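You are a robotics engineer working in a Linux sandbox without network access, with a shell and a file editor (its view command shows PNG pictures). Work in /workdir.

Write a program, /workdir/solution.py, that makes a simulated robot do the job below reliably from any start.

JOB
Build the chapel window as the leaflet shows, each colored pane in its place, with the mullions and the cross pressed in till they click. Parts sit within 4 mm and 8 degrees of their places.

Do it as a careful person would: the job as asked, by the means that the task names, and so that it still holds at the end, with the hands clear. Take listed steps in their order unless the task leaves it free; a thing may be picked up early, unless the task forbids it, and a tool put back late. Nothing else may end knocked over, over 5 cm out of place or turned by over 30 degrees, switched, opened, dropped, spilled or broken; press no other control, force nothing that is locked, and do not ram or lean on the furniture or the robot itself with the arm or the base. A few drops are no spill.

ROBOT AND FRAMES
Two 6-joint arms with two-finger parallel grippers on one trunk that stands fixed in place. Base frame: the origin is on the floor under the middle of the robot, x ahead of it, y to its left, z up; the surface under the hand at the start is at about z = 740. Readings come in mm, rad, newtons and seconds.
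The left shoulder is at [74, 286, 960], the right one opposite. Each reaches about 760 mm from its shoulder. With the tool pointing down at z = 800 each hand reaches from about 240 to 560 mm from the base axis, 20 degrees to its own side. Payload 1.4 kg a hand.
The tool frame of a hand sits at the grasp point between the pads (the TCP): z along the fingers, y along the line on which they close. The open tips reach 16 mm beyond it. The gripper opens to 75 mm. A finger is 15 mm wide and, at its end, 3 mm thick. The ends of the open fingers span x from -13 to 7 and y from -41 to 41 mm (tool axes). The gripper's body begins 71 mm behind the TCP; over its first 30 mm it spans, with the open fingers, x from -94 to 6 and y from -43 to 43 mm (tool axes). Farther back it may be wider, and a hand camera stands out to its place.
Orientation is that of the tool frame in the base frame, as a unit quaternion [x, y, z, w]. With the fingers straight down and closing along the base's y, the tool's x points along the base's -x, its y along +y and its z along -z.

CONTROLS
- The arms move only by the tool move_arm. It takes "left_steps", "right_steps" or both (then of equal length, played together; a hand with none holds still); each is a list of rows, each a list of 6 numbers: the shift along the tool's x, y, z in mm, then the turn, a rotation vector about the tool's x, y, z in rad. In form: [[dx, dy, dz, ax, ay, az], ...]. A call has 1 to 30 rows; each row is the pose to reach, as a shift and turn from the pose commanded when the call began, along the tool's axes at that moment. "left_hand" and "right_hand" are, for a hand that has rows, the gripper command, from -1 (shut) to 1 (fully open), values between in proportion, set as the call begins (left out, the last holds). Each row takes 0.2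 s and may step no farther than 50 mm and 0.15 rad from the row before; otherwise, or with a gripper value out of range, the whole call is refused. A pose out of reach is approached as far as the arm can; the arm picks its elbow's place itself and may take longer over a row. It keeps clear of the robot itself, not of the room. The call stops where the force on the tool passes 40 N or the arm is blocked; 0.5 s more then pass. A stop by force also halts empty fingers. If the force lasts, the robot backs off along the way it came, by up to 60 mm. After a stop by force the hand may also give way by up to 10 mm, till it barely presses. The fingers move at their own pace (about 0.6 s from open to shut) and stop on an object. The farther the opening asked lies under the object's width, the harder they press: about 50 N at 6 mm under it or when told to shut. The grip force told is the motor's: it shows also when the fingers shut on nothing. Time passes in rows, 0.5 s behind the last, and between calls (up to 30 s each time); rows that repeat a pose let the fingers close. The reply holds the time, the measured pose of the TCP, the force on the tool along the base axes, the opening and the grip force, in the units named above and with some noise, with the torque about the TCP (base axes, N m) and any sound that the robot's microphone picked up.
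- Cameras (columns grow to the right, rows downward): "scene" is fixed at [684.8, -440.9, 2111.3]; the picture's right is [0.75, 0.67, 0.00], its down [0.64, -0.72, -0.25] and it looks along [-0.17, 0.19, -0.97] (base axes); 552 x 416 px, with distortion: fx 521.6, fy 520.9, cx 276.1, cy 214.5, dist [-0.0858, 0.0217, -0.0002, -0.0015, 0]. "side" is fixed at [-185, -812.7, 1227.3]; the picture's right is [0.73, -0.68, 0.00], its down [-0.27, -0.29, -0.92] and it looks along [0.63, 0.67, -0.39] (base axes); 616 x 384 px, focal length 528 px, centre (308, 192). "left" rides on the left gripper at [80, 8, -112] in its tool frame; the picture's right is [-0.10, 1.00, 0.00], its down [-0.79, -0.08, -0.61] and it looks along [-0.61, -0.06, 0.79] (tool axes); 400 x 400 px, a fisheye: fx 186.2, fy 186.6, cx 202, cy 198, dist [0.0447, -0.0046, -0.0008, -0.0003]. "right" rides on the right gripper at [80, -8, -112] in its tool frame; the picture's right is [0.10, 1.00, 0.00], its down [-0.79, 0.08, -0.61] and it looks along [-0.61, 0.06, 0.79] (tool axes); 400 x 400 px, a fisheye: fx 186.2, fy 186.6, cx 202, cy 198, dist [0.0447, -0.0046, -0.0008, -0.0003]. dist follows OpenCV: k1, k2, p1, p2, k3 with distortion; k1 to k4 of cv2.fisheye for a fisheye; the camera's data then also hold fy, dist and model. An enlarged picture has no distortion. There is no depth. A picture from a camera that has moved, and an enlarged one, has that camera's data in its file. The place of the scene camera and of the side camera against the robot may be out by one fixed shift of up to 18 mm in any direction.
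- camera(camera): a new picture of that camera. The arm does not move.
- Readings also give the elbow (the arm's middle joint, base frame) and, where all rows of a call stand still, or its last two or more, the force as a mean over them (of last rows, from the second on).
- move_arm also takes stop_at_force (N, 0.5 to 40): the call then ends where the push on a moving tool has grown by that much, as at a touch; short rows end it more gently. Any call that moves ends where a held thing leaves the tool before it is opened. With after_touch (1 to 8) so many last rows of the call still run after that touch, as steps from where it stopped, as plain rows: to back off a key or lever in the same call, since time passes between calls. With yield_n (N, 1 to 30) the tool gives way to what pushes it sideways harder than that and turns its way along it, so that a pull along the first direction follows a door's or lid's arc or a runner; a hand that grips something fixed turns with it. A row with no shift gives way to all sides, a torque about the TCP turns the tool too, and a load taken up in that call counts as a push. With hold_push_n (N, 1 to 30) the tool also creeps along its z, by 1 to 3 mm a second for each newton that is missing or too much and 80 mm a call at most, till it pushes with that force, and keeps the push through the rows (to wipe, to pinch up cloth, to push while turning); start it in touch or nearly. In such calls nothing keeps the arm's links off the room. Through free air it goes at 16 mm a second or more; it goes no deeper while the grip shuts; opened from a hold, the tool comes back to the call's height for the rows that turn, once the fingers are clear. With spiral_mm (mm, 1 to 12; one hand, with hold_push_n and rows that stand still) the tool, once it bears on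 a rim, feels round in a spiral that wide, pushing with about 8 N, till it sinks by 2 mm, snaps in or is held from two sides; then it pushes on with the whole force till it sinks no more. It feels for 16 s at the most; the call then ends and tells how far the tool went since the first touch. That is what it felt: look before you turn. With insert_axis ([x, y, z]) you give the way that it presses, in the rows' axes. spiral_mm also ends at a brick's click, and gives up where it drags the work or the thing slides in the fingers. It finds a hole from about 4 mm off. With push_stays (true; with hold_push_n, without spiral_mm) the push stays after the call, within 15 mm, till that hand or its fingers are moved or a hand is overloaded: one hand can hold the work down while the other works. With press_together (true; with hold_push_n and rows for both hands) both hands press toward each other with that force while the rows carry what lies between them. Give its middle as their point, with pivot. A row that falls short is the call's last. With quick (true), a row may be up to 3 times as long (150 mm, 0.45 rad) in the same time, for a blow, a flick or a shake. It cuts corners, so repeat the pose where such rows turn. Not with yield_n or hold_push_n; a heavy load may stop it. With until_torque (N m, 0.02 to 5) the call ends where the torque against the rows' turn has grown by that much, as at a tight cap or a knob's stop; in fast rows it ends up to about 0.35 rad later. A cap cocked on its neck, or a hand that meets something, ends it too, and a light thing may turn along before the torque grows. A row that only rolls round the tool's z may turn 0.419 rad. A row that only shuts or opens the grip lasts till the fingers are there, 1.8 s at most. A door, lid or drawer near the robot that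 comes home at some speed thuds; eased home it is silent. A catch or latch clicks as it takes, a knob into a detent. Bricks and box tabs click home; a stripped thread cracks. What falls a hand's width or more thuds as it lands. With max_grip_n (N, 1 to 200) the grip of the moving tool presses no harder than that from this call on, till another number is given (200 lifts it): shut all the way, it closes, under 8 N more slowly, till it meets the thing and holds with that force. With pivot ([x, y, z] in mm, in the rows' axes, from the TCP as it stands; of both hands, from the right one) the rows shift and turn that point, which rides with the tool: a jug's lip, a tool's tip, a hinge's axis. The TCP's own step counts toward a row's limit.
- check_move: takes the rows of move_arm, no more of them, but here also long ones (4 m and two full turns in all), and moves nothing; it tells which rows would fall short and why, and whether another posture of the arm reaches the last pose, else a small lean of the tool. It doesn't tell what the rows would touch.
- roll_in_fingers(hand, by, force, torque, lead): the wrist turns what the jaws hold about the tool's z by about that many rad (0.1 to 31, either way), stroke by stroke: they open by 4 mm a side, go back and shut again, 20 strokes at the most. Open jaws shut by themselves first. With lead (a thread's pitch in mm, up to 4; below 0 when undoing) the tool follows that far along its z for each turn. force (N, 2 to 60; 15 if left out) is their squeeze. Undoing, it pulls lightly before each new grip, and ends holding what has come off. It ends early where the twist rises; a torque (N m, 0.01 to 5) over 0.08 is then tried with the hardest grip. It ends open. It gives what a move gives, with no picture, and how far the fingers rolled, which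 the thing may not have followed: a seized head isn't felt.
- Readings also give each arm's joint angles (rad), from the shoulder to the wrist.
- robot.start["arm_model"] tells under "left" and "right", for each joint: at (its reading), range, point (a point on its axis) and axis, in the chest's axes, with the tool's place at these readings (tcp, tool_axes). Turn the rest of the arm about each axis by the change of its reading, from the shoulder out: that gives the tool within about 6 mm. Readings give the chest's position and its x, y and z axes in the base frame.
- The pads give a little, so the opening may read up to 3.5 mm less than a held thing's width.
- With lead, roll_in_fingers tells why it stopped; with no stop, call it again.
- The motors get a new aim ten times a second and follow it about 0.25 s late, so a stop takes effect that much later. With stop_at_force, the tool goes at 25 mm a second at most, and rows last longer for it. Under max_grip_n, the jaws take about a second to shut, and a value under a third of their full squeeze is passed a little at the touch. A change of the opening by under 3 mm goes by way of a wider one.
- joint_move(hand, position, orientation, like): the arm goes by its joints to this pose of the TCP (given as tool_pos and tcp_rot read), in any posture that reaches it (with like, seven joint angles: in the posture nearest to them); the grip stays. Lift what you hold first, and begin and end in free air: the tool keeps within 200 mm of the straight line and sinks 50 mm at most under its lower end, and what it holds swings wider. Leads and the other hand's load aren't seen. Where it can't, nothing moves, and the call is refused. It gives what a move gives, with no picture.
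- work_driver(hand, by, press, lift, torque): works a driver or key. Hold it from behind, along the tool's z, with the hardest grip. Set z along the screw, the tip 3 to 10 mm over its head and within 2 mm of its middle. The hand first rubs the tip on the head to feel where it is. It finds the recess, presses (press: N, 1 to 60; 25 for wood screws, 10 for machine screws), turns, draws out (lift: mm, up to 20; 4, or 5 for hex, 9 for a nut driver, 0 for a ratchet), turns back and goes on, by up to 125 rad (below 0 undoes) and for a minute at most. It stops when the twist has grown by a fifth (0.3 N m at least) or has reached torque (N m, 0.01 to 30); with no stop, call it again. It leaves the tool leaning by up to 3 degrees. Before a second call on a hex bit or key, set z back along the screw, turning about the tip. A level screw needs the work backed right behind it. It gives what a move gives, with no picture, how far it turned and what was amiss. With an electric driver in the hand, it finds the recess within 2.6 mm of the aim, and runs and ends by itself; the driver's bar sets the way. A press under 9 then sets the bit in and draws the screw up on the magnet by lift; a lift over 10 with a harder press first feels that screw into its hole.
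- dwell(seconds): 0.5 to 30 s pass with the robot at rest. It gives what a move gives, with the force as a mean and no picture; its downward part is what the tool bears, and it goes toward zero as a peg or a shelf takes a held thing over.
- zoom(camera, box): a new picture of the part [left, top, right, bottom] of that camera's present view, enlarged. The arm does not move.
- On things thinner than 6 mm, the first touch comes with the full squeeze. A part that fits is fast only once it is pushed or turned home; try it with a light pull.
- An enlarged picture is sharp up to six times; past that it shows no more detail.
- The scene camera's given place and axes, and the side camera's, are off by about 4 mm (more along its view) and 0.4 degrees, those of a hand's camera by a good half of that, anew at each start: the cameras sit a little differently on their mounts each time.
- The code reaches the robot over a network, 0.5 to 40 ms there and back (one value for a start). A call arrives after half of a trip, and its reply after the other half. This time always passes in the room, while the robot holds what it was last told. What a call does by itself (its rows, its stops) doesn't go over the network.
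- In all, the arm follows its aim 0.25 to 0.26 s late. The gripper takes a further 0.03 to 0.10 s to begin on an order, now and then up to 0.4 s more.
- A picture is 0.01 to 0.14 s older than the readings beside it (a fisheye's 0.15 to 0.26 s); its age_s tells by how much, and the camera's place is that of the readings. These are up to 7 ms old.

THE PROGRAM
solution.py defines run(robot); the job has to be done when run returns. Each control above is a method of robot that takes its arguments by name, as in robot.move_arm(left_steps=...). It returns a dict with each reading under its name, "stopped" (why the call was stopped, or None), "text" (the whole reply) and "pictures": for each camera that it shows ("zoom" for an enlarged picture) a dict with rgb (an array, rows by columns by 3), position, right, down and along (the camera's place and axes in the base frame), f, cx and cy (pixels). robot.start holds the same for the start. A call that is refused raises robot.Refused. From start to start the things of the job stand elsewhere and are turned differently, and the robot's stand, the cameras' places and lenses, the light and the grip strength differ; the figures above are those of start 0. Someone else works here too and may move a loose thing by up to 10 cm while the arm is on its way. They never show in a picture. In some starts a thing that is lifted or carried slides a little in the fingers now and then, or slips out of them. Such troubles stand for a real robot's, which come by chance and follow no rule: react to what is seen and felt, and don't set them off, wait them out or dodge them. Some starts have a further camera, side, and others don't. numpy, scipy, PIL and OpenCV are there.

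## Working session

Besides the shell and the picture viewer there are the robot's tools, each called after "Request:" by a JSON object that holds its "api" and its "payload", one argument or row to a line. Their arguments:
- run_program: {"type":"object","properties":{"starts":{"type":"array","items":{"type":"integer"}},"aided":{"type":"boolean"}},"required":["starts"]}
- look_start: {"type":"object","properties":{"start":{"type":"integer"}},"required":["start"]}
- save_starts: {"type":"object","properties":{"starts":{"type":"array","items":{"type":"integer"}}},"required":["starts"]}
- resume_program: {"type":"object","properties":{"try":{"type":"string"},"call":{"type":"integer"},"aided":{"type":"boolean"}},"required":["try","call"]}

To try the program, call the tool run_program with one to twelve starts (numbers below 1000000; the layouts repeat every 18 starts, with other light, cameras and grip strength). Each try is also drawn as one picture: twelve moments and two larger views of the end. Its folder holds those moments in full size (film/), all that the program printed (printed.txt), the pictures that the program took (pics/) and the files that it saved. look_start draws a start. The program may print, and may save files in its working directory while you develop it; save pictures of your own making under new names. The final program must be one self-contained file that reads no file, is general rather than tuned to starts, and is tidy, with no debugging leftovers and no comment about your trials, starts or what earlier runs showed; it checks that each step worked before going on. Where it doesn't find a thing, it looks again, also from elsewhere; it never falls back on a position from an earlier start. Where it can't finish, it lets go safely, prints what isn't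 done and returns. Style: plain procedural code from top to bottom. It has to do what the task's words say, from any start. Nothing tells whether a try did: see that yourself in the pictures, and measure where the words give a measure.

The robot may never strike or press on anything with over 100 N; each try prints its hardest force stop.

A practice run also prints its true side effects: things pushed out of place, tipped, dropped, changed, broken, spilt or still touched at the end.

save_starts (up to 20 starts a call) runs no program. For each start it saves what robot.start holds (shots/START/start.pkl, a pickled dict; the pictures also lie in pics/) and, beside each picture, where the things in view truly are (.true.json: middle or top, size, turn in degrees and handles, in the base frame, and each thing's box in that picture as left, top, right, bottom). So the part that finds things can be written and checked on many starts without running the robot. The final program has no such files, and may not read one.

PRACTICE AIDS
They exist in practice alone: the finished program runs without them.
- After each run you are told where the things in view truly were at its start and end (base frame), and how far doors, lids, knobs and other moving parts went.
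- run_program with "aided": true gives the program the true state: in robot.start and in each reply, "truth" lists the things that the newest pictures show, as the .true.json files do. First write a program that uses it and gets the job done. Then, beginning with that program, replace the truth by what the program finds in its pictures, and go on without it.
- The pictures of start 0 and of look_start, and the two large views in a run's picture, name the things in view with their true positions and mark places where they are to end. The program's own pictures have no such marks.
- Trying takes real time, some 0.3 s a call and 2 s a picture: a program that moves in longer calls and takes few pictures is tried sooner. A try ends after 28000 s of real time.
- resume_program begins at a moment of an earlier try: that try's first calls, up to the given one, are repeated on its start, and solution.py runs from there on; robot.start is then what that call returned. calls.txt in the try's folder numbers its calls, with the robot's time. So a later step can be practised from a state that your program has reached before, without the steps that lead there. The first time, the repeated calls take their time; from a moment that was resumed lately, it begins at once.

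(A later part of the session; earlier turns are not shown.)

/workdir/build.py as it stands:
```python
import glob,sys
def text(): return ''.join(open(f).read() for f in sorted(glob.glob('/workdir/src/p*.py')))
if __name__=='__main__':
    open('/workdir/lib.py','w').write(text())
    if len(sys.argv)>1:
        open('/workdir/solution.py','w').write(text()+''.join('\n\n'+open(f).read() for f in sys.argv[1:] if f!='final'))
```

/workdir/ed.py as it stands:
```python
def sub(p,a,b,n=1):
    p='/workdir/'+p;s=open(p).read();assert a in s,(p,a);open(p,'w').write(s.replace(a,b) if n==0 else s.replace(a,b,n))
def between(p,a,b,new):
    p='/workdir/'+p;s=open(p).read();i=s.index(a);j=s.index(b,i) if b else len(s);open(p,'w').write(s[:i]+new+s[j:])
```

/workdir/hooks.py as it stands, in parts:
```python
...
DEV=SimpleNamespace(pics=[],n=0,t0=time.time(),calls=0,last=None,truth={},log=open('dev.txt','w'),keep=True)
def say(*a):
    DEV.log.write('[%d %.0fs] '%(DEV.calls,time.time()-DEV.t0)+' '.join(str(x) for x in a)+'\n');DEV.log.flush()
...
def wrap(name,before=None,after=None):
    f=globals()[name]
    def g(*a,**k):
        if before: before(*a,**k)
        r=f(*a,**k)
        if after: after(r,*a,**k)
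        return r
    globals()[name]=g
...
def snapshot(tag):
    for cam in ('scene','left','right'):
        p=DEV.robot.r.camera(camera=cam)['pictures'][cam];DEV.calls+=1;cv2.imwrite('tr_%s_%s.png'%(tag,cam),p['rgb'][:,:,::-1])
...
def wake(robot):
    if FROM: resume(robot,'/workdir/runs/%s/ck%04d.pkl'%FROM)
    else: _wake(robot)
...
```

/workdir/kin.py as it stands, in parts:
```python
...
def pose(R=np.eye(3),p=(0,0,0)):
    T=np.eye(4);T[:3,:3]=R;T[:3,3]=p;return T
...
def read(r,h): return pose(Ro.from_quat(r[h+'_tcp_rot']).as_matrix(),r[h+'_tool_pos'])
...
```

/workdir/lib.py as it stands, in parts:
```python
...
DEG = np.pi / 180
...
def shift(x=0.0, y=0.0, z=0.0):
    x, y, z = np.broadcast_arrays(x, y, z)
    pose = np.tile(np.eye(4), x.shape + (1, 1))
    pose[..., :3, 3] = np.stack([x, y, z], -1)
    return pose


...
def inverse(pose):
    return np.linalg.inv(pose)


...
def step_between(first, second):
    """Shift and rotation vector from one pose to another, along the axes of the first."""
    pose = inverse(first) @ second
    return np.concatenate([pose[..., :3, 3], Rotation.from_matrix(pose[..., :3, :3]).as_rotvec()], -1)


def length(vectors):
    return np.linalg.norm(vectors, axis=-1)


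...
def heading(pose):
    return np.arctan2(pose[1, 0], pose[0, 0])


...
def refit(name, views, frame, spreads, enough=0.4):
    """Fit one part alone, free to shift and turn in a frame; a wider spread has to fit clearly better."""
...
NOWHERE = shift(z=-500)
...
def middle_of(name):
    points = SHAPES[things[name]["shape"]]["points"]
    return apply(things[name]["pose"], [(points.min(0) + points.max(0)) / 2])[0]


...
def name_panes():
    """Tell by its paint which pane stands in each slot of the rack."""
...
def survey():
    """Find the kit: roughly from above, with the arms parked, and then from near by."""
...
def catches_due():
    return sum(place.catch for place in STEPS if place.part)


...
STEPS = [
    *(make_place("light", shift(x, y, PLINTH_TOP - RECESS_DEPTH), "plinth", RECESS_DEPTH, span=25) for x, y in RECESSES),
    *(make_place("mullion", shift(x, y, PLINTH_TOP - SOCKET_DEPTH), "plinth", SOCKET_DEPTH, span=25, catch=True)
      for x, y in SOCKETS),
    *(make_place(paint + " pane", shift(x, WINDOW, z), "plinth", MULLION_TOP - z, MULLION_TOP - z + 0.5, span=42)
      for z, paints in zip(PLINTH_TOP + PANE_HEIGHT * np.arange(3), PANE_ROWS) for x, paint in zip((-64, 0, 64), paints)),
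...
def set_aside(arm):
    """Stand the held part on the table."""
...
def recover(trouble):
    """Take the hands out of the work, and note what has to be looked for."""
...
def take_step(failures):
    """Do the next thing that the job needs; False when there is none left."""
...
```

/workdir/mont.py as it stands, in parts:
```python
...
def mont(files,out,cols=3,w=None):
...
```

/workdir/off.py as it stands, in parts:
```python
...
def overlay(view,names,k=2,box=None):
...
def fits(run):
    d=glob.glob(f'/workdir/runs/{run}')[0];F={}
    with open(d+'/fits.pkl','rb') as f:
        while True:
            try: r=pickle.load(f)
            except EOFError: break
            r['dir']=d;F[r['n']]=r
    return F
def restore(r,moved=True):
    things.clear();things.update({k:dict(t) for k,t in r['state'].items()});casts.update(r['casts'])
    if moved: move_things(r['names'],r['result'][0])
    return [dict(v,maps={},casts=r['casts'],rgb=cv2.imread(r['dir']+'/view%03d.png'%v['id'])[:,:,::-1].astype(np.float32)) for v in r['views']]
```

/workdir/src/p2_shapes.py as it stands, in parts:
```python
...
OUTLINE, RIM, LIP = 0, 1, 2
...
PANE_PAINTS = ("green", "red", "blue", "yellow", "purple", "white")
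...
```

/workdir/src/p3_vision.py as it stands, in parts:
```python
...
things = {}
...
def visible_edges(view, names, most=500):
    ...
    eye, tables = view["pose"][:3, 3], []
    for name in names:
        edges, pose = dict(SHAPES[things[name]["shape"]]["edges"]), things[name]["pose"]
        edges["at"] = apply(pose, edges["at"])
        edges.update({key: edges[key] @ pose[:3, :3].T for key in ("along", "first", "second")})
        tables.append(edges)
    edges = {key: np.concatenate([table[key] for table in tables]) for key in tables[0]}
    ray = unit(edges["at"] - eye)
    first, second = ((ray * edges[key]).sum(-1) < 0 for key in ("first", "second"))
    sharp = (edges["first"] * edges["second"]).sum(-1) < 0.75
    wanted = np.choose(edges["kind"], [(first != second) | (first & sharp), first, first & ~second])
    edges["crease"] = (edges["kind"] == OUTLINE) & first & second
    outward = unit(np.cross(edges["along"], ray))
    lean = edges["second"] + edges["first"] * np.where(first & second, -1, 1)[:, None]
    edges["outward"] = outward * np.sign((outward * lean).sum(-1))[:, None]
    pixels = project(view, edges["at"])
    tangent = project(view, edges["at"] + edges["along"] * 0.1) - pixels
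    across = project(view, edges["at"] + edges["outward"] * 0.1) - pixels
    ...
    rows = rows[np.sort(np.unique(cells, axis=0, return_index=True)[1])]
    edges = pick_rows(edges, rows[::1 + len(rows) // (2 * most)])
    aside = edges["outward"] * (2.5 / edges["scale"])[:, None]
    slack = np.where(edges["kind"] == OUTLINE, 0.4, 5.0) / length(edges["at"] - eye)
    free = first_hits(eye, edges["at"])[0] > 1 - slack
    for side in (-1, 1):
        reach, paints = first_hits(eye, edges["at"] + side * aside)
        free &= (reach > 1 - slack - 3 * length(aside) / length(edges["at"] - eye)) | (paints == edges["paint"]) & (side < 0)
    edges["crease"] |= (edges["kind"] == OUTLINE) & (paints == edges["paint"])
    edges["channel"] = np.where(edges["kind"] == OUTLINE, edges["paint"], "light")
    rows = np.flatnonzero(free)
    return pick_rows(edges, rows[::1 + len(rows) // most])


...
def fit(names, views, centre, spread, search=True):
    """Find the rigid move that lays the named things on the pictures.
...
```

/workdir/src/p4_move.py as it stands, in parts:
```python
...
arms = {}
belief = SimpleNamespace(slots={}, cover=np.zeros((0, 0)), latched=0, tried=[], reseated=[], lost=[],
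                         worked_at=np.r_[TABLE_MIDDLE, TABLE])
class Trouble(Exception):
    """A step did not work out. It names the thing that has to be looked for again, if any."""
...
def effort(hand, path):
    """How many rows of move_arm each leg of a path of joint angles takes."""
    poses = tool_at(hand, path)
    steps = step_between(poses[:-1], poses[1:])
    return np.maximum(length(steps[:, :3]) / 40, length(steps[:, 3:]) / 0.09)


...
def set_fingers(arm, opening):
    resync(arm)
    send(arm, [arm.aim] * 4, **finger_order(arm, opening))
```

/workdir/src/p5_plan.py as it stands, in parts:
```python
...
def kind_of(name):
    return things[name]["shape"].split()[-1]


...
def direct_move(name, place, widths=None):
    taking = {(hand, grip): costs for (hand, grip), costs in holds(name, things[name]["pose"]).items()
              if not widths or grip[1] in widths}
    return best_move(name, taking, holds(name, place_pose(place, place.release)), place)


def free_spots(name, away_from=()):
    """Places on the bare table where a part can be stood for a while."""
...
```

View /workdir/v/a.png

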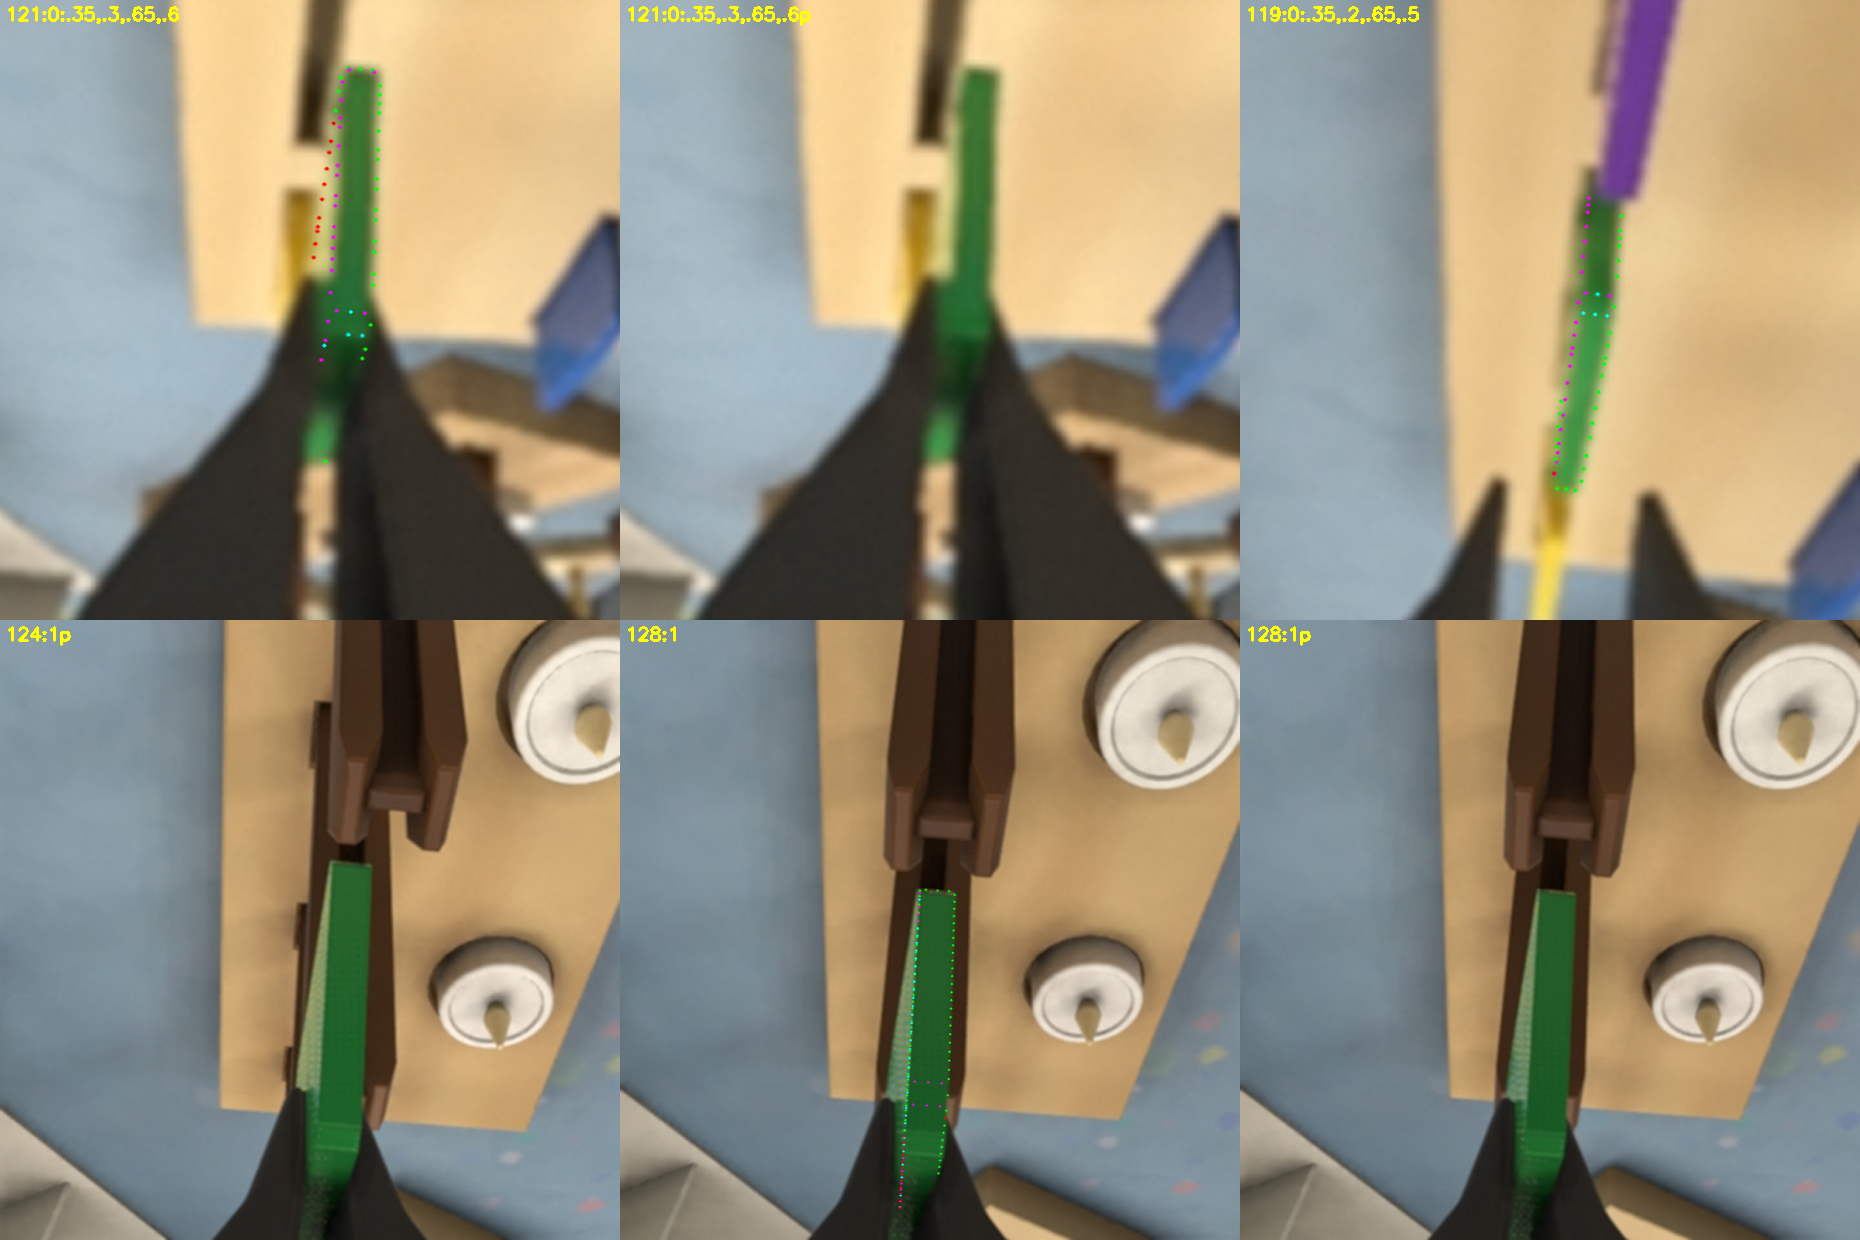

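```bash
cd /workdir && python3 - <<'E'
from ed import *
sub('src/p3_vision.py','''    first, second = ((ray * edges[key]).sum(-1) < 0 for key in ("first", "second"))
''','''    facing = -np.array([(ray * edges[key]).sum(-1) for key in ("first", "second")])
    mirroring = (facing > 0) & (facing < 0.1) & np.isin(edges["paint"], PANE_PAINTS)
    first, second = (facing > 0) & ~mirroring
    edges["mirroring"] = mirroring.any(0)
''')
sub('src/p3_vision.py','''    edges["crease"] |= (edges["kind"] == OUTLINE) & (paints == edges["paint"])
''','''    edges["crease"] |= (edges["kind"] == OUTLINE) & (paints == edges["paint"]) & ~edges["mirroring"]
''')
E
cat > t41.py <<'E'
exec(open('off.py').read())
ims=[]
for run,name,hand,ns in (('029_start19','pane 2','right',(121,124,128,132,136)),('029_start28','pane 2','left',(241,242,244))):
    F=fits(run);grip=None
    for n in ns:
        V=restore(F[n],False);T=things[hand+' palm']['pose']
        if grip is None: grip=g0=inverse(T)@things[name]['pose']
        things[name]['pose']=T@grip;fs=[]
        for sp in [(1, 0.6, 1, 0.008, 0.007, 0.008), (5, 0.6, 6, 0.008, 0.01, 0.008), (10, 0.6, 12, 0.008, 0.25, 0.008)]:
            fr=T@shift(z=5);m,f,_=fit([name],V,fr[:3,3],np.kron(np.eye(2),fr[:3,:3])*sp);d=step_between(g0,inverse(T)@m@T@grip)
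            fs.append('%.2f %s %s'%(f,d[:3].round(1),(d[3:]/DEG).round(1)))
        refit(name,V,T@shift(z=5),[(1, 0.6, 1, 0.008, 0.007, 0.008), (5, 0.6, 6, 0.008, 0.01, 0.008), (10, 0.6, 12, 0.008, 0.25, 0.008)])
        grip=inverse(T)@things[name]['pose'];print(n,' | '.join(fs))
        if len(V)>1: ims.append(overlay(V[1],[name],2)[100:,100:700])
mont(ims,'v/a.png',3)
E
python3 t41.py
```

```text
121 0.92 [-0.4  0.6  0.6] [ 0.2 -0.1 -0.1] | 0.93 [-2.3  0.4  1.4] [ 0.2  0.  -0.1] | 0.83 [-3.2  0.4 -1.7] [-0.3  8.5 -0.2]
124 0.91 [-2.1  0.6  0.8] [ 0.3  0.3 -0.2] | 0.91 [-1.9  0.7  0.7] [ 0.3  0.2 -0.1] | 0.91 [-2.1  0.6  0.8] [ 0.3  0.3 -0.2]
128 0.93 [-1.8  0.8  0.6] [ 0.3  0.2 -0. ] | 0.93 [-1.9  0.8  0.7] [ 0.3  0.3 -0.1] | 0.89 [-5.7  0.2  2.6] [ 0.3  4.1 -0.5]
132 0.88 [-1.7  0.7  0.6] [ 0.3  0.1 -0.1] | 0.89 [-1.7  0.7  0.6] [ 0.3  0.1 -0.1] | 0.88 [-1.2  0.8 -0.3] [ 0.2  1.8 -0.1]
136 0.87 [-1.8  0.8  0.6] [0.3 0.2 0.1] | 0.87 [-2.1  0.7  0.8] [ 0.3  0.3 -0.1] | 0.88 [-2.7  0.6 -2.1] [-0.1  8.1 -0.3]
241 1.00 [-0.1  0.   0.7] [-0.   0.2  0. ] | 0.98 [-0.2  0.1  0.8] [-0.   0.4  0. ] | 1.00 [-0.6  0.1  0.7] [-0.   0.8 -0. ]
242 0.96 [-0.1 -0.2  0.5] [-0.3 -0.   0.1] | 0.96 [-0.4 -0.2  0.3] [-0.3 -0.1  0.1] | 0.96 [-0.  -0.2  0.3] [-0.3 -0.5  0.1]
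244 0.94 [ 0.4 -0.3  0.9] [-0.2  0.   0.3] | 0.91 [ 0.8 -0.3  1.3] [-0.2  0.2  0.2] | 0.92 [ 0.6 -0.3  1.5] [-0.1  0.9  0.3]
```

View /workdir/v/a.png

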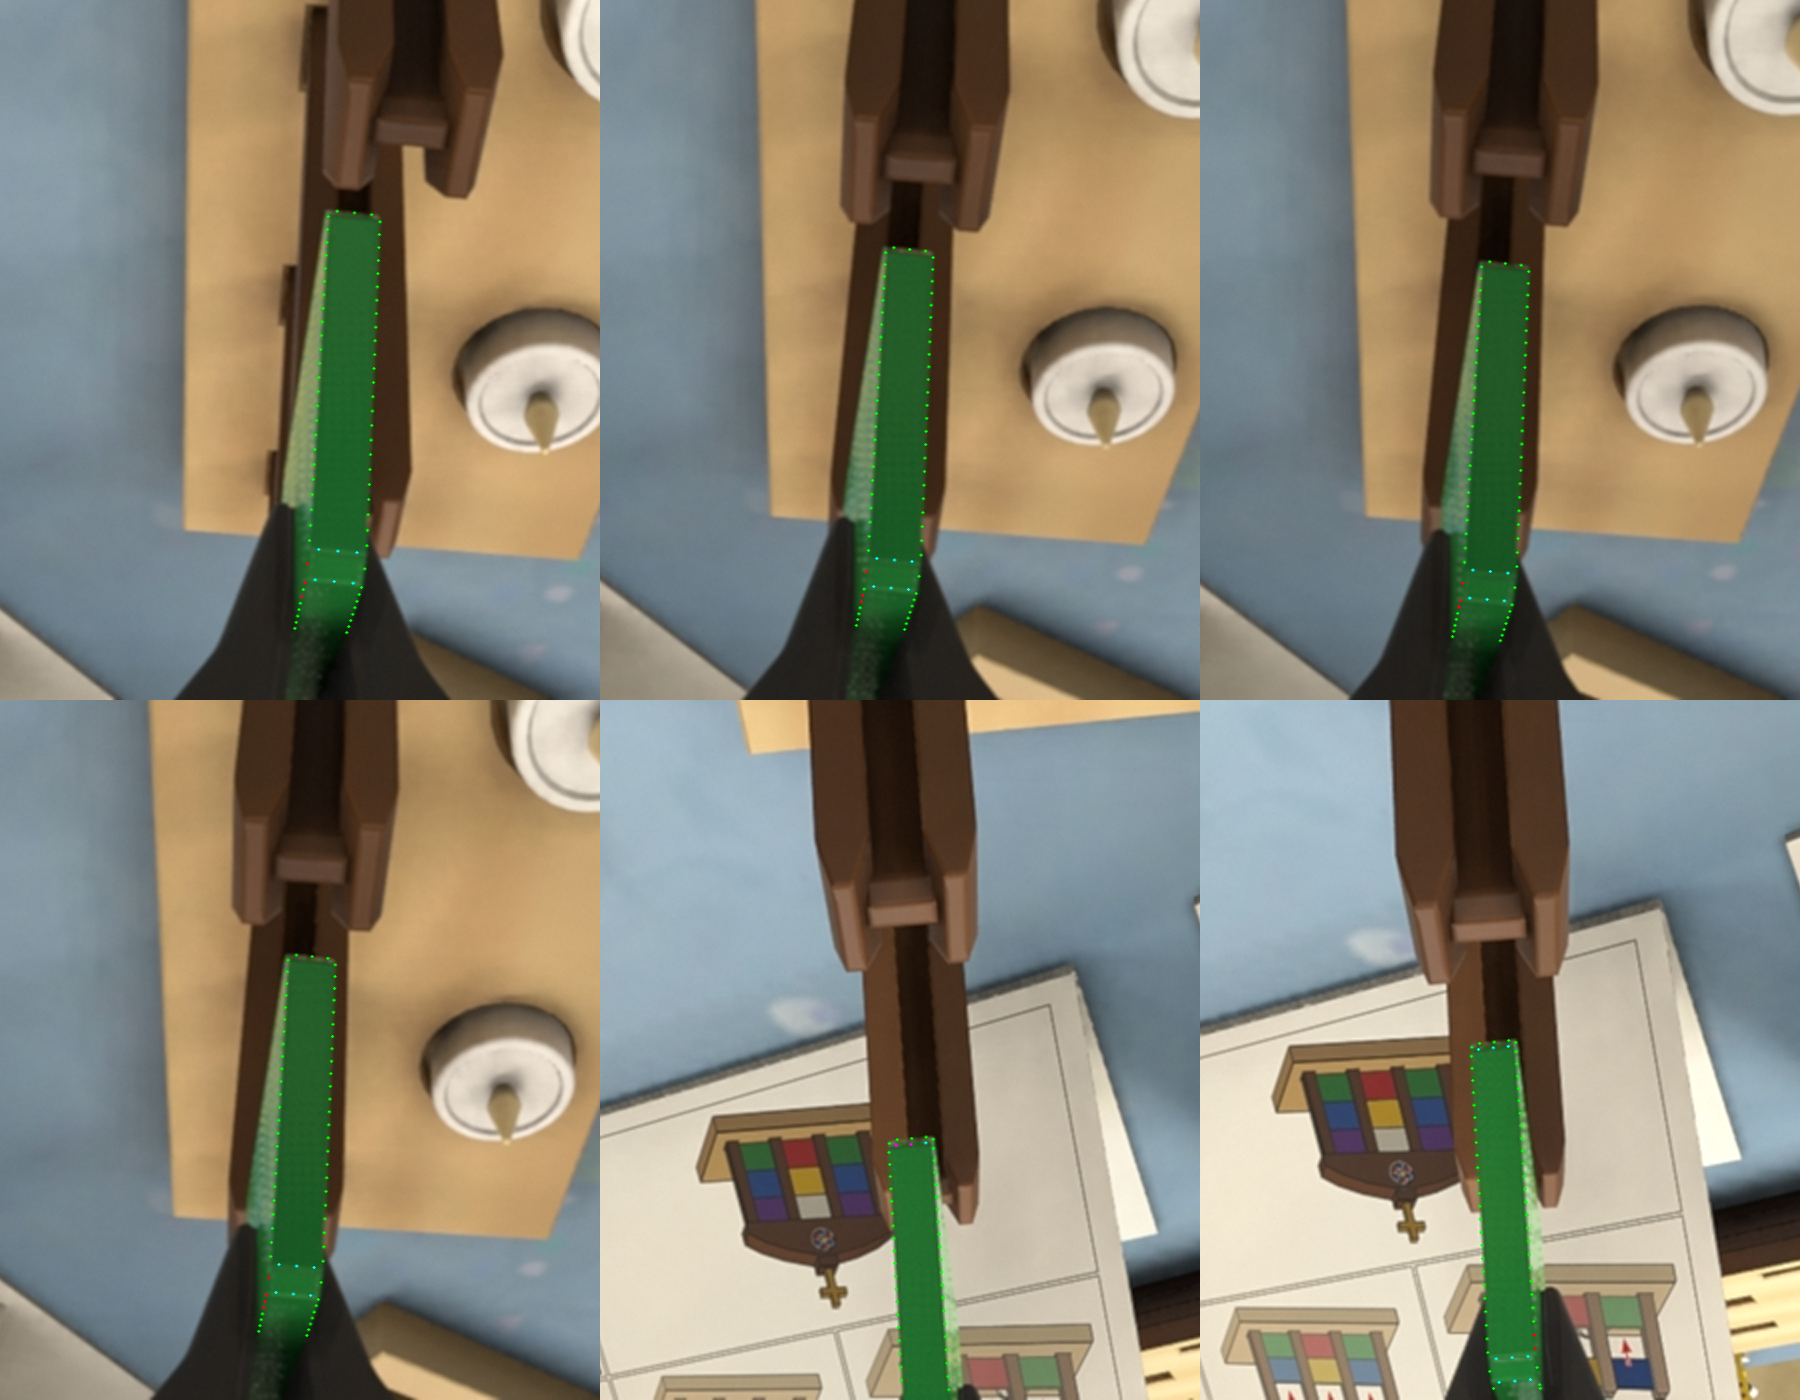

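```bash
cd /workdir
cat > drop.py <<'E'
DEV.inject=False;DEV.target=None
_drive2=drive
def drive(arm,path,*a,**k):
    if DEV.inject and arm.held and getattr(DEV,'place',None) and len(path)>6:
        DEV.inject=False;n=max(1,int(len(path)*DEV.rng.uniform(0.0,0.75)))
        _drive2(arm,path[:n],*a,**k);say('DROP',arm.held,middle_of(arm.held).round())
        set_fingers(arm,arm.width+12);raise Trouble('injected drop')
    return _drive2(arm,path,*a,**k)
_loose=loose_parts
def loose_parts(s):
    r=_loose(s);return [DEV.target] if DEV.target in r and not DEV.wide else r
DEV.wide=False
_way=in_the_way
_let=let_go
def let_go(arm,place):
    n=arm.held;_let(arm,place)
    if any(place is p for p in STEPS) and not place.on: place.part=n
def truth_near(name):
    key=kind_of(name) if kind_of(name)!='pane' else things[name]['shape']
    T=[t for t in DEV.robot.camera(camera='scene').get('truth') or [] if key in t['name']]
    return ' | '.join('%s z%.0f-%.0f y%.0f t%d'%(np.round(t['centre']).astype(int).tolist(),*t['foot_top_z'],t['yaw'],t['tilt']) for t in T)
wrap('search_part',None,lambda r,n:say('FOUND',n,middle_of(n).round(),things[n]['pose'][2,:3],'%.0f'%(heading(things[n]['pose'])/DEG),'TRUTH',truth_near(n)))
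wrap('still_there',None,lambda r,n:say('still there',n,r))
def recover_quiet(t):
    say('TROUBLE',t,'| missing',t.missing)
    if 'inject' in str(t): DEV.robot.dwell(seconds=1)
    snapshot('%04d'%DEV.calls)
def _run(robot):
    wake(robot);survey();say('lost',belief.lost)
    while belief.lost: take_step(0)
    name_panes();DEV.rng=np.random.default_rng(int(things['plinth']['pose'][0,3]))
    real=list(STEPS);STEPS[:]=[]
    panes=list(DEV.rng.permutation([n for n in things if n.startswith('pane ') and n!='pane rack']))
    jobs=[('light 1',real[0]),(str(panes[0]),None),('mullion 1',real[2]),('cross',None),(str(panes[1]),None),('mullion 4',real[5]),('gable',None),(str(panes[2]),None),('mullion 2',real[3])]
    for name,place in jobs:
        if time.time()-DEV.t0>3000: break
        DEV.target=name;DEV.inject=True
        if place is None:
            spots=free_spots(name);spots.sort(key=lambda s:length(s.pose[:2,3]-things['plinth']['pose'][:2,3]+[100,0]))
            place=next((s for s in spots[:40] if direct_move(name,s).cost<2),spots[0])
        STEPS.append(place);trouble=None;failures=0;say('JOB',name,things[name]['shape'])
        for _ in range(9):
            try:
                if trouble: recover(trouble)
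                trouble=None
                if place.part or failures>3: break
                take_step(failures)
            except (Trouble,robot.Refused) as e:
                trouble=e if isinstance(e,Trouble) else Trouble(str(e));failures+=1
        say('RESULT',name,bool(place.part),truth_near(name))
        if not place.part:
            STEPS.pop();belief.lost.clear()
            for arm in arms.values():
                if arm.held:
                    try: set_aside(arm)
                    except Trouble: set_fingers(arm,75);things[arm.held].update(base=arm.held,pose=NOWHERE);arm.held=None
        belief.latched=catches_due()
E
python3 build.py hooks.py drop.py && python3 -c "import solution"
```

```text
(no output)
```

Request:
{"api": "run_program", "payload": {
  "starts": [20,22,25,29],
  "aided": true
}}

```text
start 20: the program ran to its end; ended at 1777 s after 836 calls; force stops 0; side effects: none; picture: runs/030_start20/film.png
truly, at the start (base frame, mm): window plinth middle [467.0, 19.0, 752.0], turned -95.0 degrees; flameless tea light middle [444.0, 393.0, 758.0], turned 16.0 degrees; flameless tea light middle [326.0, 401.0, 758.0], turned -99.0 degrees; green pane middle [465.0, -346.0, 766.0], turned -87.0 degrees; red pane middle [386.0, -201.0, 766.0], turned -87.0 degrees; green pane middle [530.0, -267.0, 766.0], turned -87.0 degrees; blue pane middle [395.0, -350.0, 766.0], turned -87.0 degrees; yellow pane middle [526.0, -192.0, 766.0], turned -87.0 degrees; blue pane middle [456.0, -196.0, 766.0], turned -87.0 degrees; purple pane middle [535.0, -342.0, 766.0], turned -87.0 degrees; white pane middle [460.0, -271.0, 766.0], turned -87.0 degrees; purple pane middle [390.0, -275.0, 766.0], turned -87.0 degrees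; window gable middle [614.0, -1.0, 775.0], turned 80.0 degrees; grooved mullion middle [591.0, 352.0, 820.0], turned -82.0 degrees; grooved mullion middle [599.0, 297.0, 820.0], turned -82.0 degrees; grooved mullion middle [607.0, 241.0, 820.0], turned -82.0 degrees
truly, at the end (base frame, mm): window plinth middle [467.0, 19.0, 752.0], turned -95.0 degrees; flameless tea light middle [495.0, 316.0, 758.0], turned -5.0 degrees; flameless tea light middle [326.0, 401.0, 758.0], turned -99.0 degrees; green pane middle [353.0, -29.0, 742.0], turned -110.0 degrees; red pane middle [386.0, -201.0, 766.0], turned -87.0 degrees; green pane middle [530.0, -267.0, 766.0], turned -87.0 degrees; blue pane middle [395.0, -350.0, 766.0], turned -87.0 degrees; yellow pane middle [336.0, 32.0, 760.0], turned -127.0 degrees; blue pane middle [621.0, -413.0, 742.0], turned 103.0 degrees; purple pane middle [535.0, -342.0, 766.0], turned -87.0 degrees; white pane middle [461.0, -271.0, 766.0], turned -87.0 degrees; purple pane middle [390.0, -275.0, 766.0], turned -87.0 degrees; window gable middle [370.0, 303.0, 775.0], turned 71.0 degrees; grooved mullion middle [367.0, -105.0, 748.0], turned -125.0 degrees; grooved mullion middle [599.0, 297.0, 820.0], turned -82.0 degrees; grooved mullion middle [442.0, 53.0, 823.0], turned -95.0 degrees

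start 22: the program ran to its end; ended at 1400 s after 681 calls; force stops 0; side effects: none; picture: runs/030_start22/film.png
truly, at the start (base frame, mm): window plinth middle [478.0, -26.0, 752.0], turned -91.0 degrees; flameless tea light middle [441.0, 302.0, 758.0], turned 136.0 degrees; flameless tea light middle [455.0, 159.0, 758.0], turned 121.0 degrees; green pane middle [363.0, -372.0, 766.0], turned -97.0 degrees; red pane middle [312.0, -215.0, 766.0], turned -97.0 degrees; green pane middle [442.0, -306.0, 766.0], turned -97.0 degrees; blue pane middle [294.0, -364.0, 766.0], turned -97.0 degrees; yellow pane middle [451.0, -231.0, 766.0], turned -97.0 degrees; blue pane middle [381.0, -223.0, 766.0], turned -97.0 degrees; purple pane middle [433.0, -380.0, 766.0], turned -97.0 degrees; white pane middle [372.0, -298.0, 766.0], turned -97.0 degrees; purple pane middle [303.0, -289.0, 766.0], turned -97.0 degrees; window gable middle [266.0, -7.0, 775.0], turned 87.0 degrees; grooved mullion middle [538.0, 365.0, 820.0], turned -86.0 degrees; grooved mullion middle [542.0, 309.0, 820.0], turned -86.0 degrees; grooved mullion middle [546.0, 253.0, 820.0], turned -86.0 degrees
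truly, at the end (base frame, mm): window plinth middle [477.0, -26.0, 752.0], turned -92.0 degrees; flameless tea light middle [508.0, 23.0, 776.0], turned 104.0 degrees; flameless tea light middle [455.0, 159.0, 758.0], turned 121.0 degrees; green pane middle [363.0, -372.0, 766.0], turned -97.0 degrees; red pane middle [296.0, -211.0, 763.0], turned -97.0 degrees; green pane middle [371.0, -50.0, 760.0], turned -96.0 degrees; blue pane middle [294.0, -364.0, 766.0], turned -97.0 degrees; yellow pane middle [614.0, 14.0, 760.0], turned -58.0 degrees; blue pane middle [382.0, -223.0, 766.0], turned -97.0 degrees; purple pane middle [433.0, -380.0, 766.0], turned -97.0 degrees; white pane middle [373.0, -298.0, 766.0], turned -97.0 degrees; purple pane middle [303.0, -289.0, 766.0], turned -97.0 degrees; window gable middle [337.0, 281.0, 775.0], turned 132.0 degrees; grooved mullion middle [446.0, -121.0, 822.0], turned -91.0 degrees; grooved mullion middle [538.0, 309.0, 820.0], turned -85.0 degrees; grooved mullion middle [579.0, 58.0, 748.0], turned 109.0 degrees

start 25: the program ran to its end; ended at 2902 s after 1135 calls; force stops 0; side effects: none; picture: runs/030_start25/film.png
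truly, at the start (base frame, mm): window plinth middle [388.0, -7.0, 752.0], turned -95.0 degrees; flameless tea light middle [281.0, 317.0, 758.0], turned 64.0 degrees; flameless tea light middle [548.0, 62.0, 758.0], turned 148.0 degrees; green pane middle [363.0, -426.0, 766.0], turned -111.0 degrees; red pane middle [352.0, -261.0, 766.0], turned -111.0 degrees; green pane middle [455.0, -382.0, 766.0], turned -111.0 degrees; blue pane middle [297.0, -401.0, 766.0], turned -111.0 degrees; yellow pane middle [483.0, -312.0, 766.0], turned -111.0 degrees; blue pane middle [417.0, -287.0, 766.0], turned -111.0 degrees; purple pane middle [428.0, -452.0, 766.0], turned -111.0 degrees; white pane middle [390.0, -357.0, 766.0], turned -111.0 degrees; purple pane middle [325.0, -331.0, 766.0], turned -111.0 degrees; window gable middle [220.0, 3.0, 775.0], turned 103.0 degrees; grooved mullion middle [460.0, 394.0, 820.0], turned -91.0 degrees; grooved mullion middle [460.0, 338.0, 820.0], turned -91.0 degrees; grooved mullion middle [459.0, 282.0, 820.0], turned -91.0 degrees
truly, at the end (base frame, mm): window plinth middle [389.0, -9.0, 752.0], turned -95.0 degrees; flameless tea light middle [281.0, 317.0, 758.0], turned 64.0 degrees; flameless tea light middle [508.0, 101.0, 753.0], turned 122.0 degrees; green pane middle [363.0, -427.0, 766.0], turned -111.0 degrees; red pane middle [288.0, -84.0, 742.0], turned 1.0 degrees; green pane middle [455.0, -382.0, 766.0], turned -111.0 degrees; blue pane middle [297.0, -401.0, 766.0], turned -111.0 degrees; yellow pane middle [467.0, -307.0, 763.0], turned -111.0 degrees; blue pane middle [417.0, -287.0, 766.0], turned -111.0 degrees; purple pane middle [428.0, -452.0, 766.0], turned -111.0 degrees; white pane middle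 [390.0, -357.0, 766.0], turned -111.0 degrees; purple pane middle [325.0, -331.0, 766.0], turned -111.0 degrees; window gable middle [198.0, -43.0, 755.0], turned 105.0 degrees; grooved mullion middle [353.0, -102.0, 823.0], turned -95.0 degrees; grooved mullion middle [460.0, 338.0, 820.0], turned -91.0 degrees; grooved mullion middle [459.0, 282.0, 820.0], turned -91.0 degrees

start 29: the program ran to its end; ended at 2338 s after 885 calls; force stops 0; side effects: none; picture: runs/030_start29/film.png
truly, at the start (base frame, mm): window plinth middle [403.0, -83.0, 752.0], turned 95.0 degrees; flameless tea light middle [333.0, 219.0, 758.0], turned -120.0 degrees; flameless tea light middle [504.0, 356.0, 758.0], turned -174.0 degrees; green pane middle [463.0, -478.0, 766.0], turned -66.0 degrees; red pane middle [337.0, -371.0, 766.0], turned -66.0 degrees; green pane middle [496.0, -381.0, 766.0], turned -66.0 degrees; blue pane middle [399.0, -507.0, 766.0], turned -66.0 degrees; yellow pane middle [465.0, -313.0, 766.0], turned -66.0 degrees; blue pane middle [401.0, -342.0, 766.0], turned -66.0 degrees; purple pane middle [527.0, -449.0, 766.0], turned -66.0 degrees; white pane middle [432.0, -410.0, 766.0], turned -66.0 degrees; purple pane middle [368.0, -439.0, 766.0], turned -66.0 degrees; window gable middle [272.0, -69.0, 775.0], turned 101.0 degrees; grooved mullion middle [531.0, 201.0, 820.0], turned -69.0 degrees; grooved mullion middle [551.0, 149.0, 820.0], turned -69.0 degrees; grooved mullion middle [571.0, 97.0, 820.0], turned -69.0 degrees
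truly, at the end (base frame, mm): window plinth middle [405.0, -83.0, 752.0], turned 94.0 degrees; flameless tea light middle [333.0, 219.0, 758.0], turned -120.0 degrees; flameless tea light middle [541.0, 410.0, 758.0], turned 172.0 degrees; green pane middle [463.0, -478.0, 766.0], turned -66.0 degrees; red pane middle [337.0, -371.0, 766.0], turned -66.0 degrees; green pane middle [496.0, -381.0, 766.0], turned -66.0 degrees; blue pane middle [399.0, -507.0, 766.0], turned -66.0 degrees; yellow pane middle [465.0, -313.0, 766.0], turned -66.0 degrees; blue pane middle [401.0, -342.0, 766.0], turned -66.0 degrees; purple pane middle [307.0, -240.0, 760.0], turned -20.0 degrees; white pane middle [530.0, -309.0, 742.0], turned -92.0 degrees; purple pane middle [368.0, -439.0, 766.0], turned -66.0 degrees; window gable middle [272.0, -69.0, 775.0], turned 101.0 degrees; grooved mullion middle [426.0, 14.0, 823.0], turned -85.0 degrees; grooved mullion middle [551.0, 149.0, 820.0], turned -69.0 degrees; grooved mullion middle [571.0, 97.0, 820.0], turned -69.0 degrees
```

```bash
cd /workdir; for s in 20 22 25 29; do echo "--- $s"; grep -E "JOB|DROP|FOUND|RESULT|TROUBLE|=====|Error|!!" runs/030_start$s/dev.txt | sed -E 's/TRUTH.*//; s/(RESULT .* (True|False)).*/\1/; s/ \| missing.*//; s/ cost / c/; s/\[([0-9]+) [0-9]+s\] +/[\1] /; s/ move_arm//; s/ None$//; s/===== //; s/TROUBLE/T/' | grep -v "injected" | awk '{printf "%s%s", $0, (/RESULT/?"\n":" ; ")}' | cut -c1-700; done
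```

```text
--- 20
[32] JOB light 1 light ; [32] light 1 light -> plinth left 38 tilt 24 c0.03 ; [46] DROP light 1 [486. 323. 909.] ; [47] !! thud ; [163] T light 1 was not found ; [271] T light 1 was not found ; [383] T light 1 was not found ; [388] RESULT light 1 False
[389] JOB pane 3 yellow pane ; [389] pane 3 yellow pane -> [325.  31.] right 56 tilt 24 c0.03 ; [403] DROP pane 3 [ 521. -187.  796.] ; [418] FOUND pane 3 [ 517. -188.  768.] [-0. -0. -1.] 93  ; [418] pane 3 yellow pane -> [325.  31.] right 56 tilt 156 c0.53 ; [443] RESULT pane 3 True
[443] JOB mullion 1 mullion ; [443] mullion 1 mullion -> plinth left 16 tilt 40 c0.31 ; [461] DROP mullion 1 [512. 141. 882.] ; [504] FOUND mullion 1 [533. 223. 748.] [ 1. -0. -0.] 72  ; [505] T no hand can take a mullion to its place ; [517] FOUND mullion 1 [533. 225. 748.] [ 1. -0. -0.] 4  ; [518] T no hand can take a mullion to its place ; [530] FOUND mullion 1 [533. 224. 748.] [ 1. -0. -0.] 15  ; [531] T no hand can take a mullion to its place ; [536] RESULT mullion 1 False
[537] JOB cross cross ; [537] cross cross -> [324. 100.] left 38 tilt 24 c0.13 ; [546] DROP cross [456. 258. 780.] ; [569] RESULT cross True
[570] JOB pane 4 green pane ; [570] pane 4 green pane -> [325. -54.] right 56 tilt 24 c0.03 ; [586] DROP pane 4 [ 449. -222.  931.] ; [613] FOUND pane 4 [327. -31. 743.] [ 0. -1.  0.] 179  ; [614] pane 4 green pane -> [ 469. -453.] right 56 tilt 48 c9.30 ; [639] pane 4 green pane -> [325. -54.] right 56 tilt 24 c1.03 ; [664] RESULT pane 4 True
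[664] JOB mullion 4 mullion ; [664] mullion 4 mullion -> plinth left 16 tilt 32 c0.31 ; [678] DROP mullion 4 [ 440. -115. 1006.] ; [679] !! thud ; [684] T the left arm does not reach ; [688] T the left arm does not reach ; [692] T the left arm does not reach ; [696] T the left arm does not reach ; [700] T the left arm does not reach ; [704] T the left arm does not reach ; [708] T the left arm does not reach ; [713] RESULT mullion 4 False
[714] JOB gable gable ; [714] gable gable -> [353. 304.] left 28 tilt 40 c1.05 ; [728] DROP gable [605.   5. 776.] ; [749] RESULT gable True
[750] JOB pane 6 blue pane ; [750] pane 6 blue pane -> [317. 153.] right 56 tilt 24 c1.01 ; [765] DROP pane 6 [ 619. -306. 1333.] ; [766] !! thud, thud ; [772] T no hand gets a view of the place ; [776] T no hand gets a view of the place ; [780] T no hand gets a view of the place ; [785] RESULT pane 6 False
[785] JOB mullion 2 mullion ; [785] mullion 2 mullion -> plinth left 16 tilt 32 c0.25 ; [806] DROP mullion 2 [596. 248. 821.] ; [831] !! snap ; [836] RESULT mullion 2 True
--- 22
[38] JOB light 1 light ; [38] light 1 light -> plinth left 38 tilt 24 c0.04 ; [54] DROP light 1 [437. 301. 800.] ; [69] FOUND light 1 [434. 300. 758.] [-0. -0.  1.] -1  ; [69] light 1 light -> plinth left 38 tilt 24 c0.54 ; [106] RESULT light 1 True
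[107] JOB pane 9 red pane ; [107] pane 9 red pane -> [341. -57.] right 56 tilt 0 c0.38 ; [122] DROP pane 9 [ 315. -212.  813.] ; [145] FOUND pane 9 [ 306. -203.  759.] [ 0.01  0.98 -0.21] -97  ; [146] T no hand can take a red pane to its place ; [168] FOUND pane 9 [ 308. -202.  746.] [ 0.34 -0.87  0.36] -103  ; [169] T no hand can take a red pane to its place ; [181] FOUND pane 9 [ 306. -205.  755.] [ 0.1   0.96 -0.26] -98  ; [182] T no hand can take a red pane to its place ; [187] RESULT pane 9 False
[187] JOB mullion 1 mullion ; [187] mullion 1 mullion -> plinth left 16 tilt 24 c0.07 ; [198] DROP mullion 1 [547. 200. 832.] ; [218] !! snap ; [223] RESULT mullion 1 True
[224] JOB cross cross ; [224] cross cross -> [353. -43.] left 10 tilt 24 c0.03 ; [239] DROP cross [340.  96. 930.] ; [240] !! thud ; [341] T cross was not found ; [373] FOUND cross [380.  66. 766.] [-0.75 -0.01 -0.67] 142  ; [374] T no hand can take a cross to its place ; [386] FOUND cross [377.  63. 767.] [-0.75 -0.   -0.66] 141  ; [387] T no hand can take a cross to its place ; [392] RESULT cross False
[393] JOB pane 3 yellow pane ; [393] pane 3 yellow pane -> [611.  15.] right 56 tilt 40 c1.41 ; [405] DROP pane 3 [ 454. -231.  768.] ; [427] RESULT pane 3 True
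[427] JOB mullion 4 mullion ; [427] mullion 4 mullion -> plinth left 16 tilt 56 c0.59 ; [439] DROP mullion 4 [532. 369. 883.] ; [463] FOUND mullion 4 [528. 352. 802.] [ 0.13  0.01 -0.99] 112  ; [464] T no hand can take a mullion to its place ; [476] FOUND mullion 4 [535. 358. 820.] [0.15 0.01 0.99] 94  ; [476] mullion 4 mullion -> plinth left 16 tilt 56 c1.09 ; [505] !! snap ; [506] !! pop ; [506] !! left hand out of reach, approached as far as the arm can row 1 (row 1: the arm can't take that pose from this posture; short by 0.0 mm and 0.07 rad) ; [506] T the left arm stopped: out of reach ; [513] RESULT mullion 4 True
[514] JOB gable gable ; [514] gable gable -> [330. 284.] left 28 tilt 8 c0.24 ; [523] DROP gable [268. -10. 782.] ; [544] RESULT gable True
[545] JOB pane 2 green pane ; [545] pane 2 green pane -> [368. -51.] right 56 tilt 24 c0.12 ; [560] DROP pane 2 [ 417. -287.  825.] ; [575] FOUND pane 2 [ 412. -288.  782.] [-0. -0.  1.] 83  ; [575] pane 2 green pane -> [368. -51.] right 56 tilt 24 c0.60 ; [597] RESULT pane 2 True
[597] JOB mullion 2 mullion ; [597] mullion 2 mullion -> plinth left 16 tilt 24 c0.07 ; [612] DROP mullion 2 [533. 125. 900.] ; [613] !! thud ; [635] FOUND mullion 2 [576.  72. 760.] [ 0.49  0.87 -0.03] 5  ; [636] T no hand can take a mullion to its place ; [661] FOUND mullion 2 [563.  76. 757.] [ 0.93 -0.37  0.02] 179  ; [662] T no hand can take a mullion to its place ; [675] FOUND mullion 2 [560.  73. 780.] [ 0.89 -0.46 -0.01] -175  ; [676] T no hand can take a mullion to its place ; [681] RESULT mullion 2 False
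--- 25
[34] JOB light 1 light ; [34] light 1 light -> plinth left 38 tilt 32 c0.17 ; [51] DROP light 1 [490.  45. 939.] ; [52] !! thud ; [167] T light 1 was not found ; [277] T light 1 was not found ; [388] T light 1 was not found ; [393] RESULT light 1 False
[394] JOB pane 3 yellow pane ; [394] pane 3 yellow pane -> [ 263. -169.] right 56 tilt 24 c0.03 ; [404] DROP pane 3 [ 488. -323.  798.] ; [481] T pane 3 was not found ; [562] FOUND pane 3 [ 469. -312.  765.] [0. 1. 0.] -112  ; [563] T no hand can take a yellow pane to its place ; [575] FOUND pane 3 [ 471. -318.  765.] [-0.  1.  0.] -113  ; [576] T no hand can take a yellow pane to its place ; [581] RESULT pane 3 False
[581] JOB mullion 1 mullion ; [581] mullion 1 mullion -> plinth left 16 tilt 24 c0.03 ; [593] DROP mullion 1 [471. 221. 821.] ; [614] !! snap ; [619] RESULT mullion 1 True
[620] JOB cross cross ; [620] cross cross -> [281.  93.] left 10 tilt 24 c0.03 ; [634] DROP cross [326. 168. 839.] ; [677] FOUND cross [325. 169. 789.] [-0.  0.  1.] -77  ; [677] cross cross -> [281.  93.] left 10 tilt 24 c0.53 ; [708] RESULT cross True
[709] JOB pane 9 red pane ; [709] pane 9 red pane -> [ 301. -175.] right 56 tilt 16 c0.10 ; [724] DROP pane 9 [ 343. -225.  890.] ; [725] !! thud ; [750] FOUND pane 9 [293. -87. 743.] [-0. -1.  0.] 179  ; [751] T no hand can take a red pane to its place ; [774] FOUND pane 9 [293. -87. 743.] [0. 1. 0.] 179  ; [775] T no hand can take a red pane to its place ; [787] FOUND pane 9 [295. -89. 743.] [-0.  1. -0.] 179  ; [788] T no hand can take a red pane to its place ; [793] RESULT pane 9 False
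[793] JOB mullion 4 mullion ; [793] mullion 4 mullion -> plinth left 16 tilt 32 c0.24 ; [807] DROP mullion 4 [475. 387. 842.] ; [834] !! snap ; [840] RESULT mullion 4 True
[841] JOB gable gable ; [841] gable gable -> [565. 173.] left 28 tilt 16 c0.95 ; [854] DROP gable [246. -29. 857.] ; [965] T gable was not found ; [1052] T gable was not found ; [1130] T gable was not found ; [1135] RESULT gable False
--- 29
[34] JOB light 1 light ; [34] light 1 light -> plinth left 38 tilt 24 c0.07 ; [47] DROP light 1 [514. 360. 831.] ; [152] T light 1 was not found ; [254] T light 1 was not found ; [364] T light 1 was not found ; [369] RESULT light 1 False
[370] JOB pane 1 purple pane ; [370] pane 1 purple pane -> [ 311. -235.] right 56 tilt 24 c0.03 ; [387] DROP pane 1 [ 542. -440.  780.] ; [410] RESULT pane 1 True
[410] JOB mullion 1 mullion ; [410] mullion 1 mullion -> plinth right 16 tilt 56 c0.64 ; [426] DROP mullion 1 [588.  60. 855.] ; [480] FOUND mullion 1 [677. 102. 759.] [-0.98 -0.01  0.2 ] -158  ; [481] T no hand can take a mullion to its place ; [585] T mullion 1 was not found ; [696] T mullion 1 was not found ; [701] RESULT mullion 1 False
[702] JOB cross cross ; [702] cross cross -> [271. 113.] left 10 tilt 24 c0.03 ; [716] DROP cross [339. 144. 781.] ; [742] RESULT cross True
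[743] JOB pane 5 white pane ; [743] pane 5 white pane -> [531. -70.] right 56 tilt 24 c0.03 ; [757] DROP pane 5 [ 507. -319.  941.] ; [758] !! thud ; [778] FOUND pane 5 [ 552. -295.  743.] [ 0. -1.  0.] -89  ; [779] T no hand can take a white pane to its place ; [791] FOUND pane 5 [ 549. -295.  743.] [ 0. -1. -0.] -89  ; [792] T no hand can take a white pane to its place ; [804] FOUND pane 5 [ 549. -294.  743.] [ 0. -1. -0.] -89  ; [805] T no hand can take a white pane to its place ; [810] RESULT pane 5 False
[810] JOB mullion 4 mullion ; [810] mullion 4 mullion -> plinth left 16 tilt 24 c0.03 ; [827] DROP mullion 4 [524. 224. 846.] ; [878] !! snap ; [885] RESULT mullion 4 True
```

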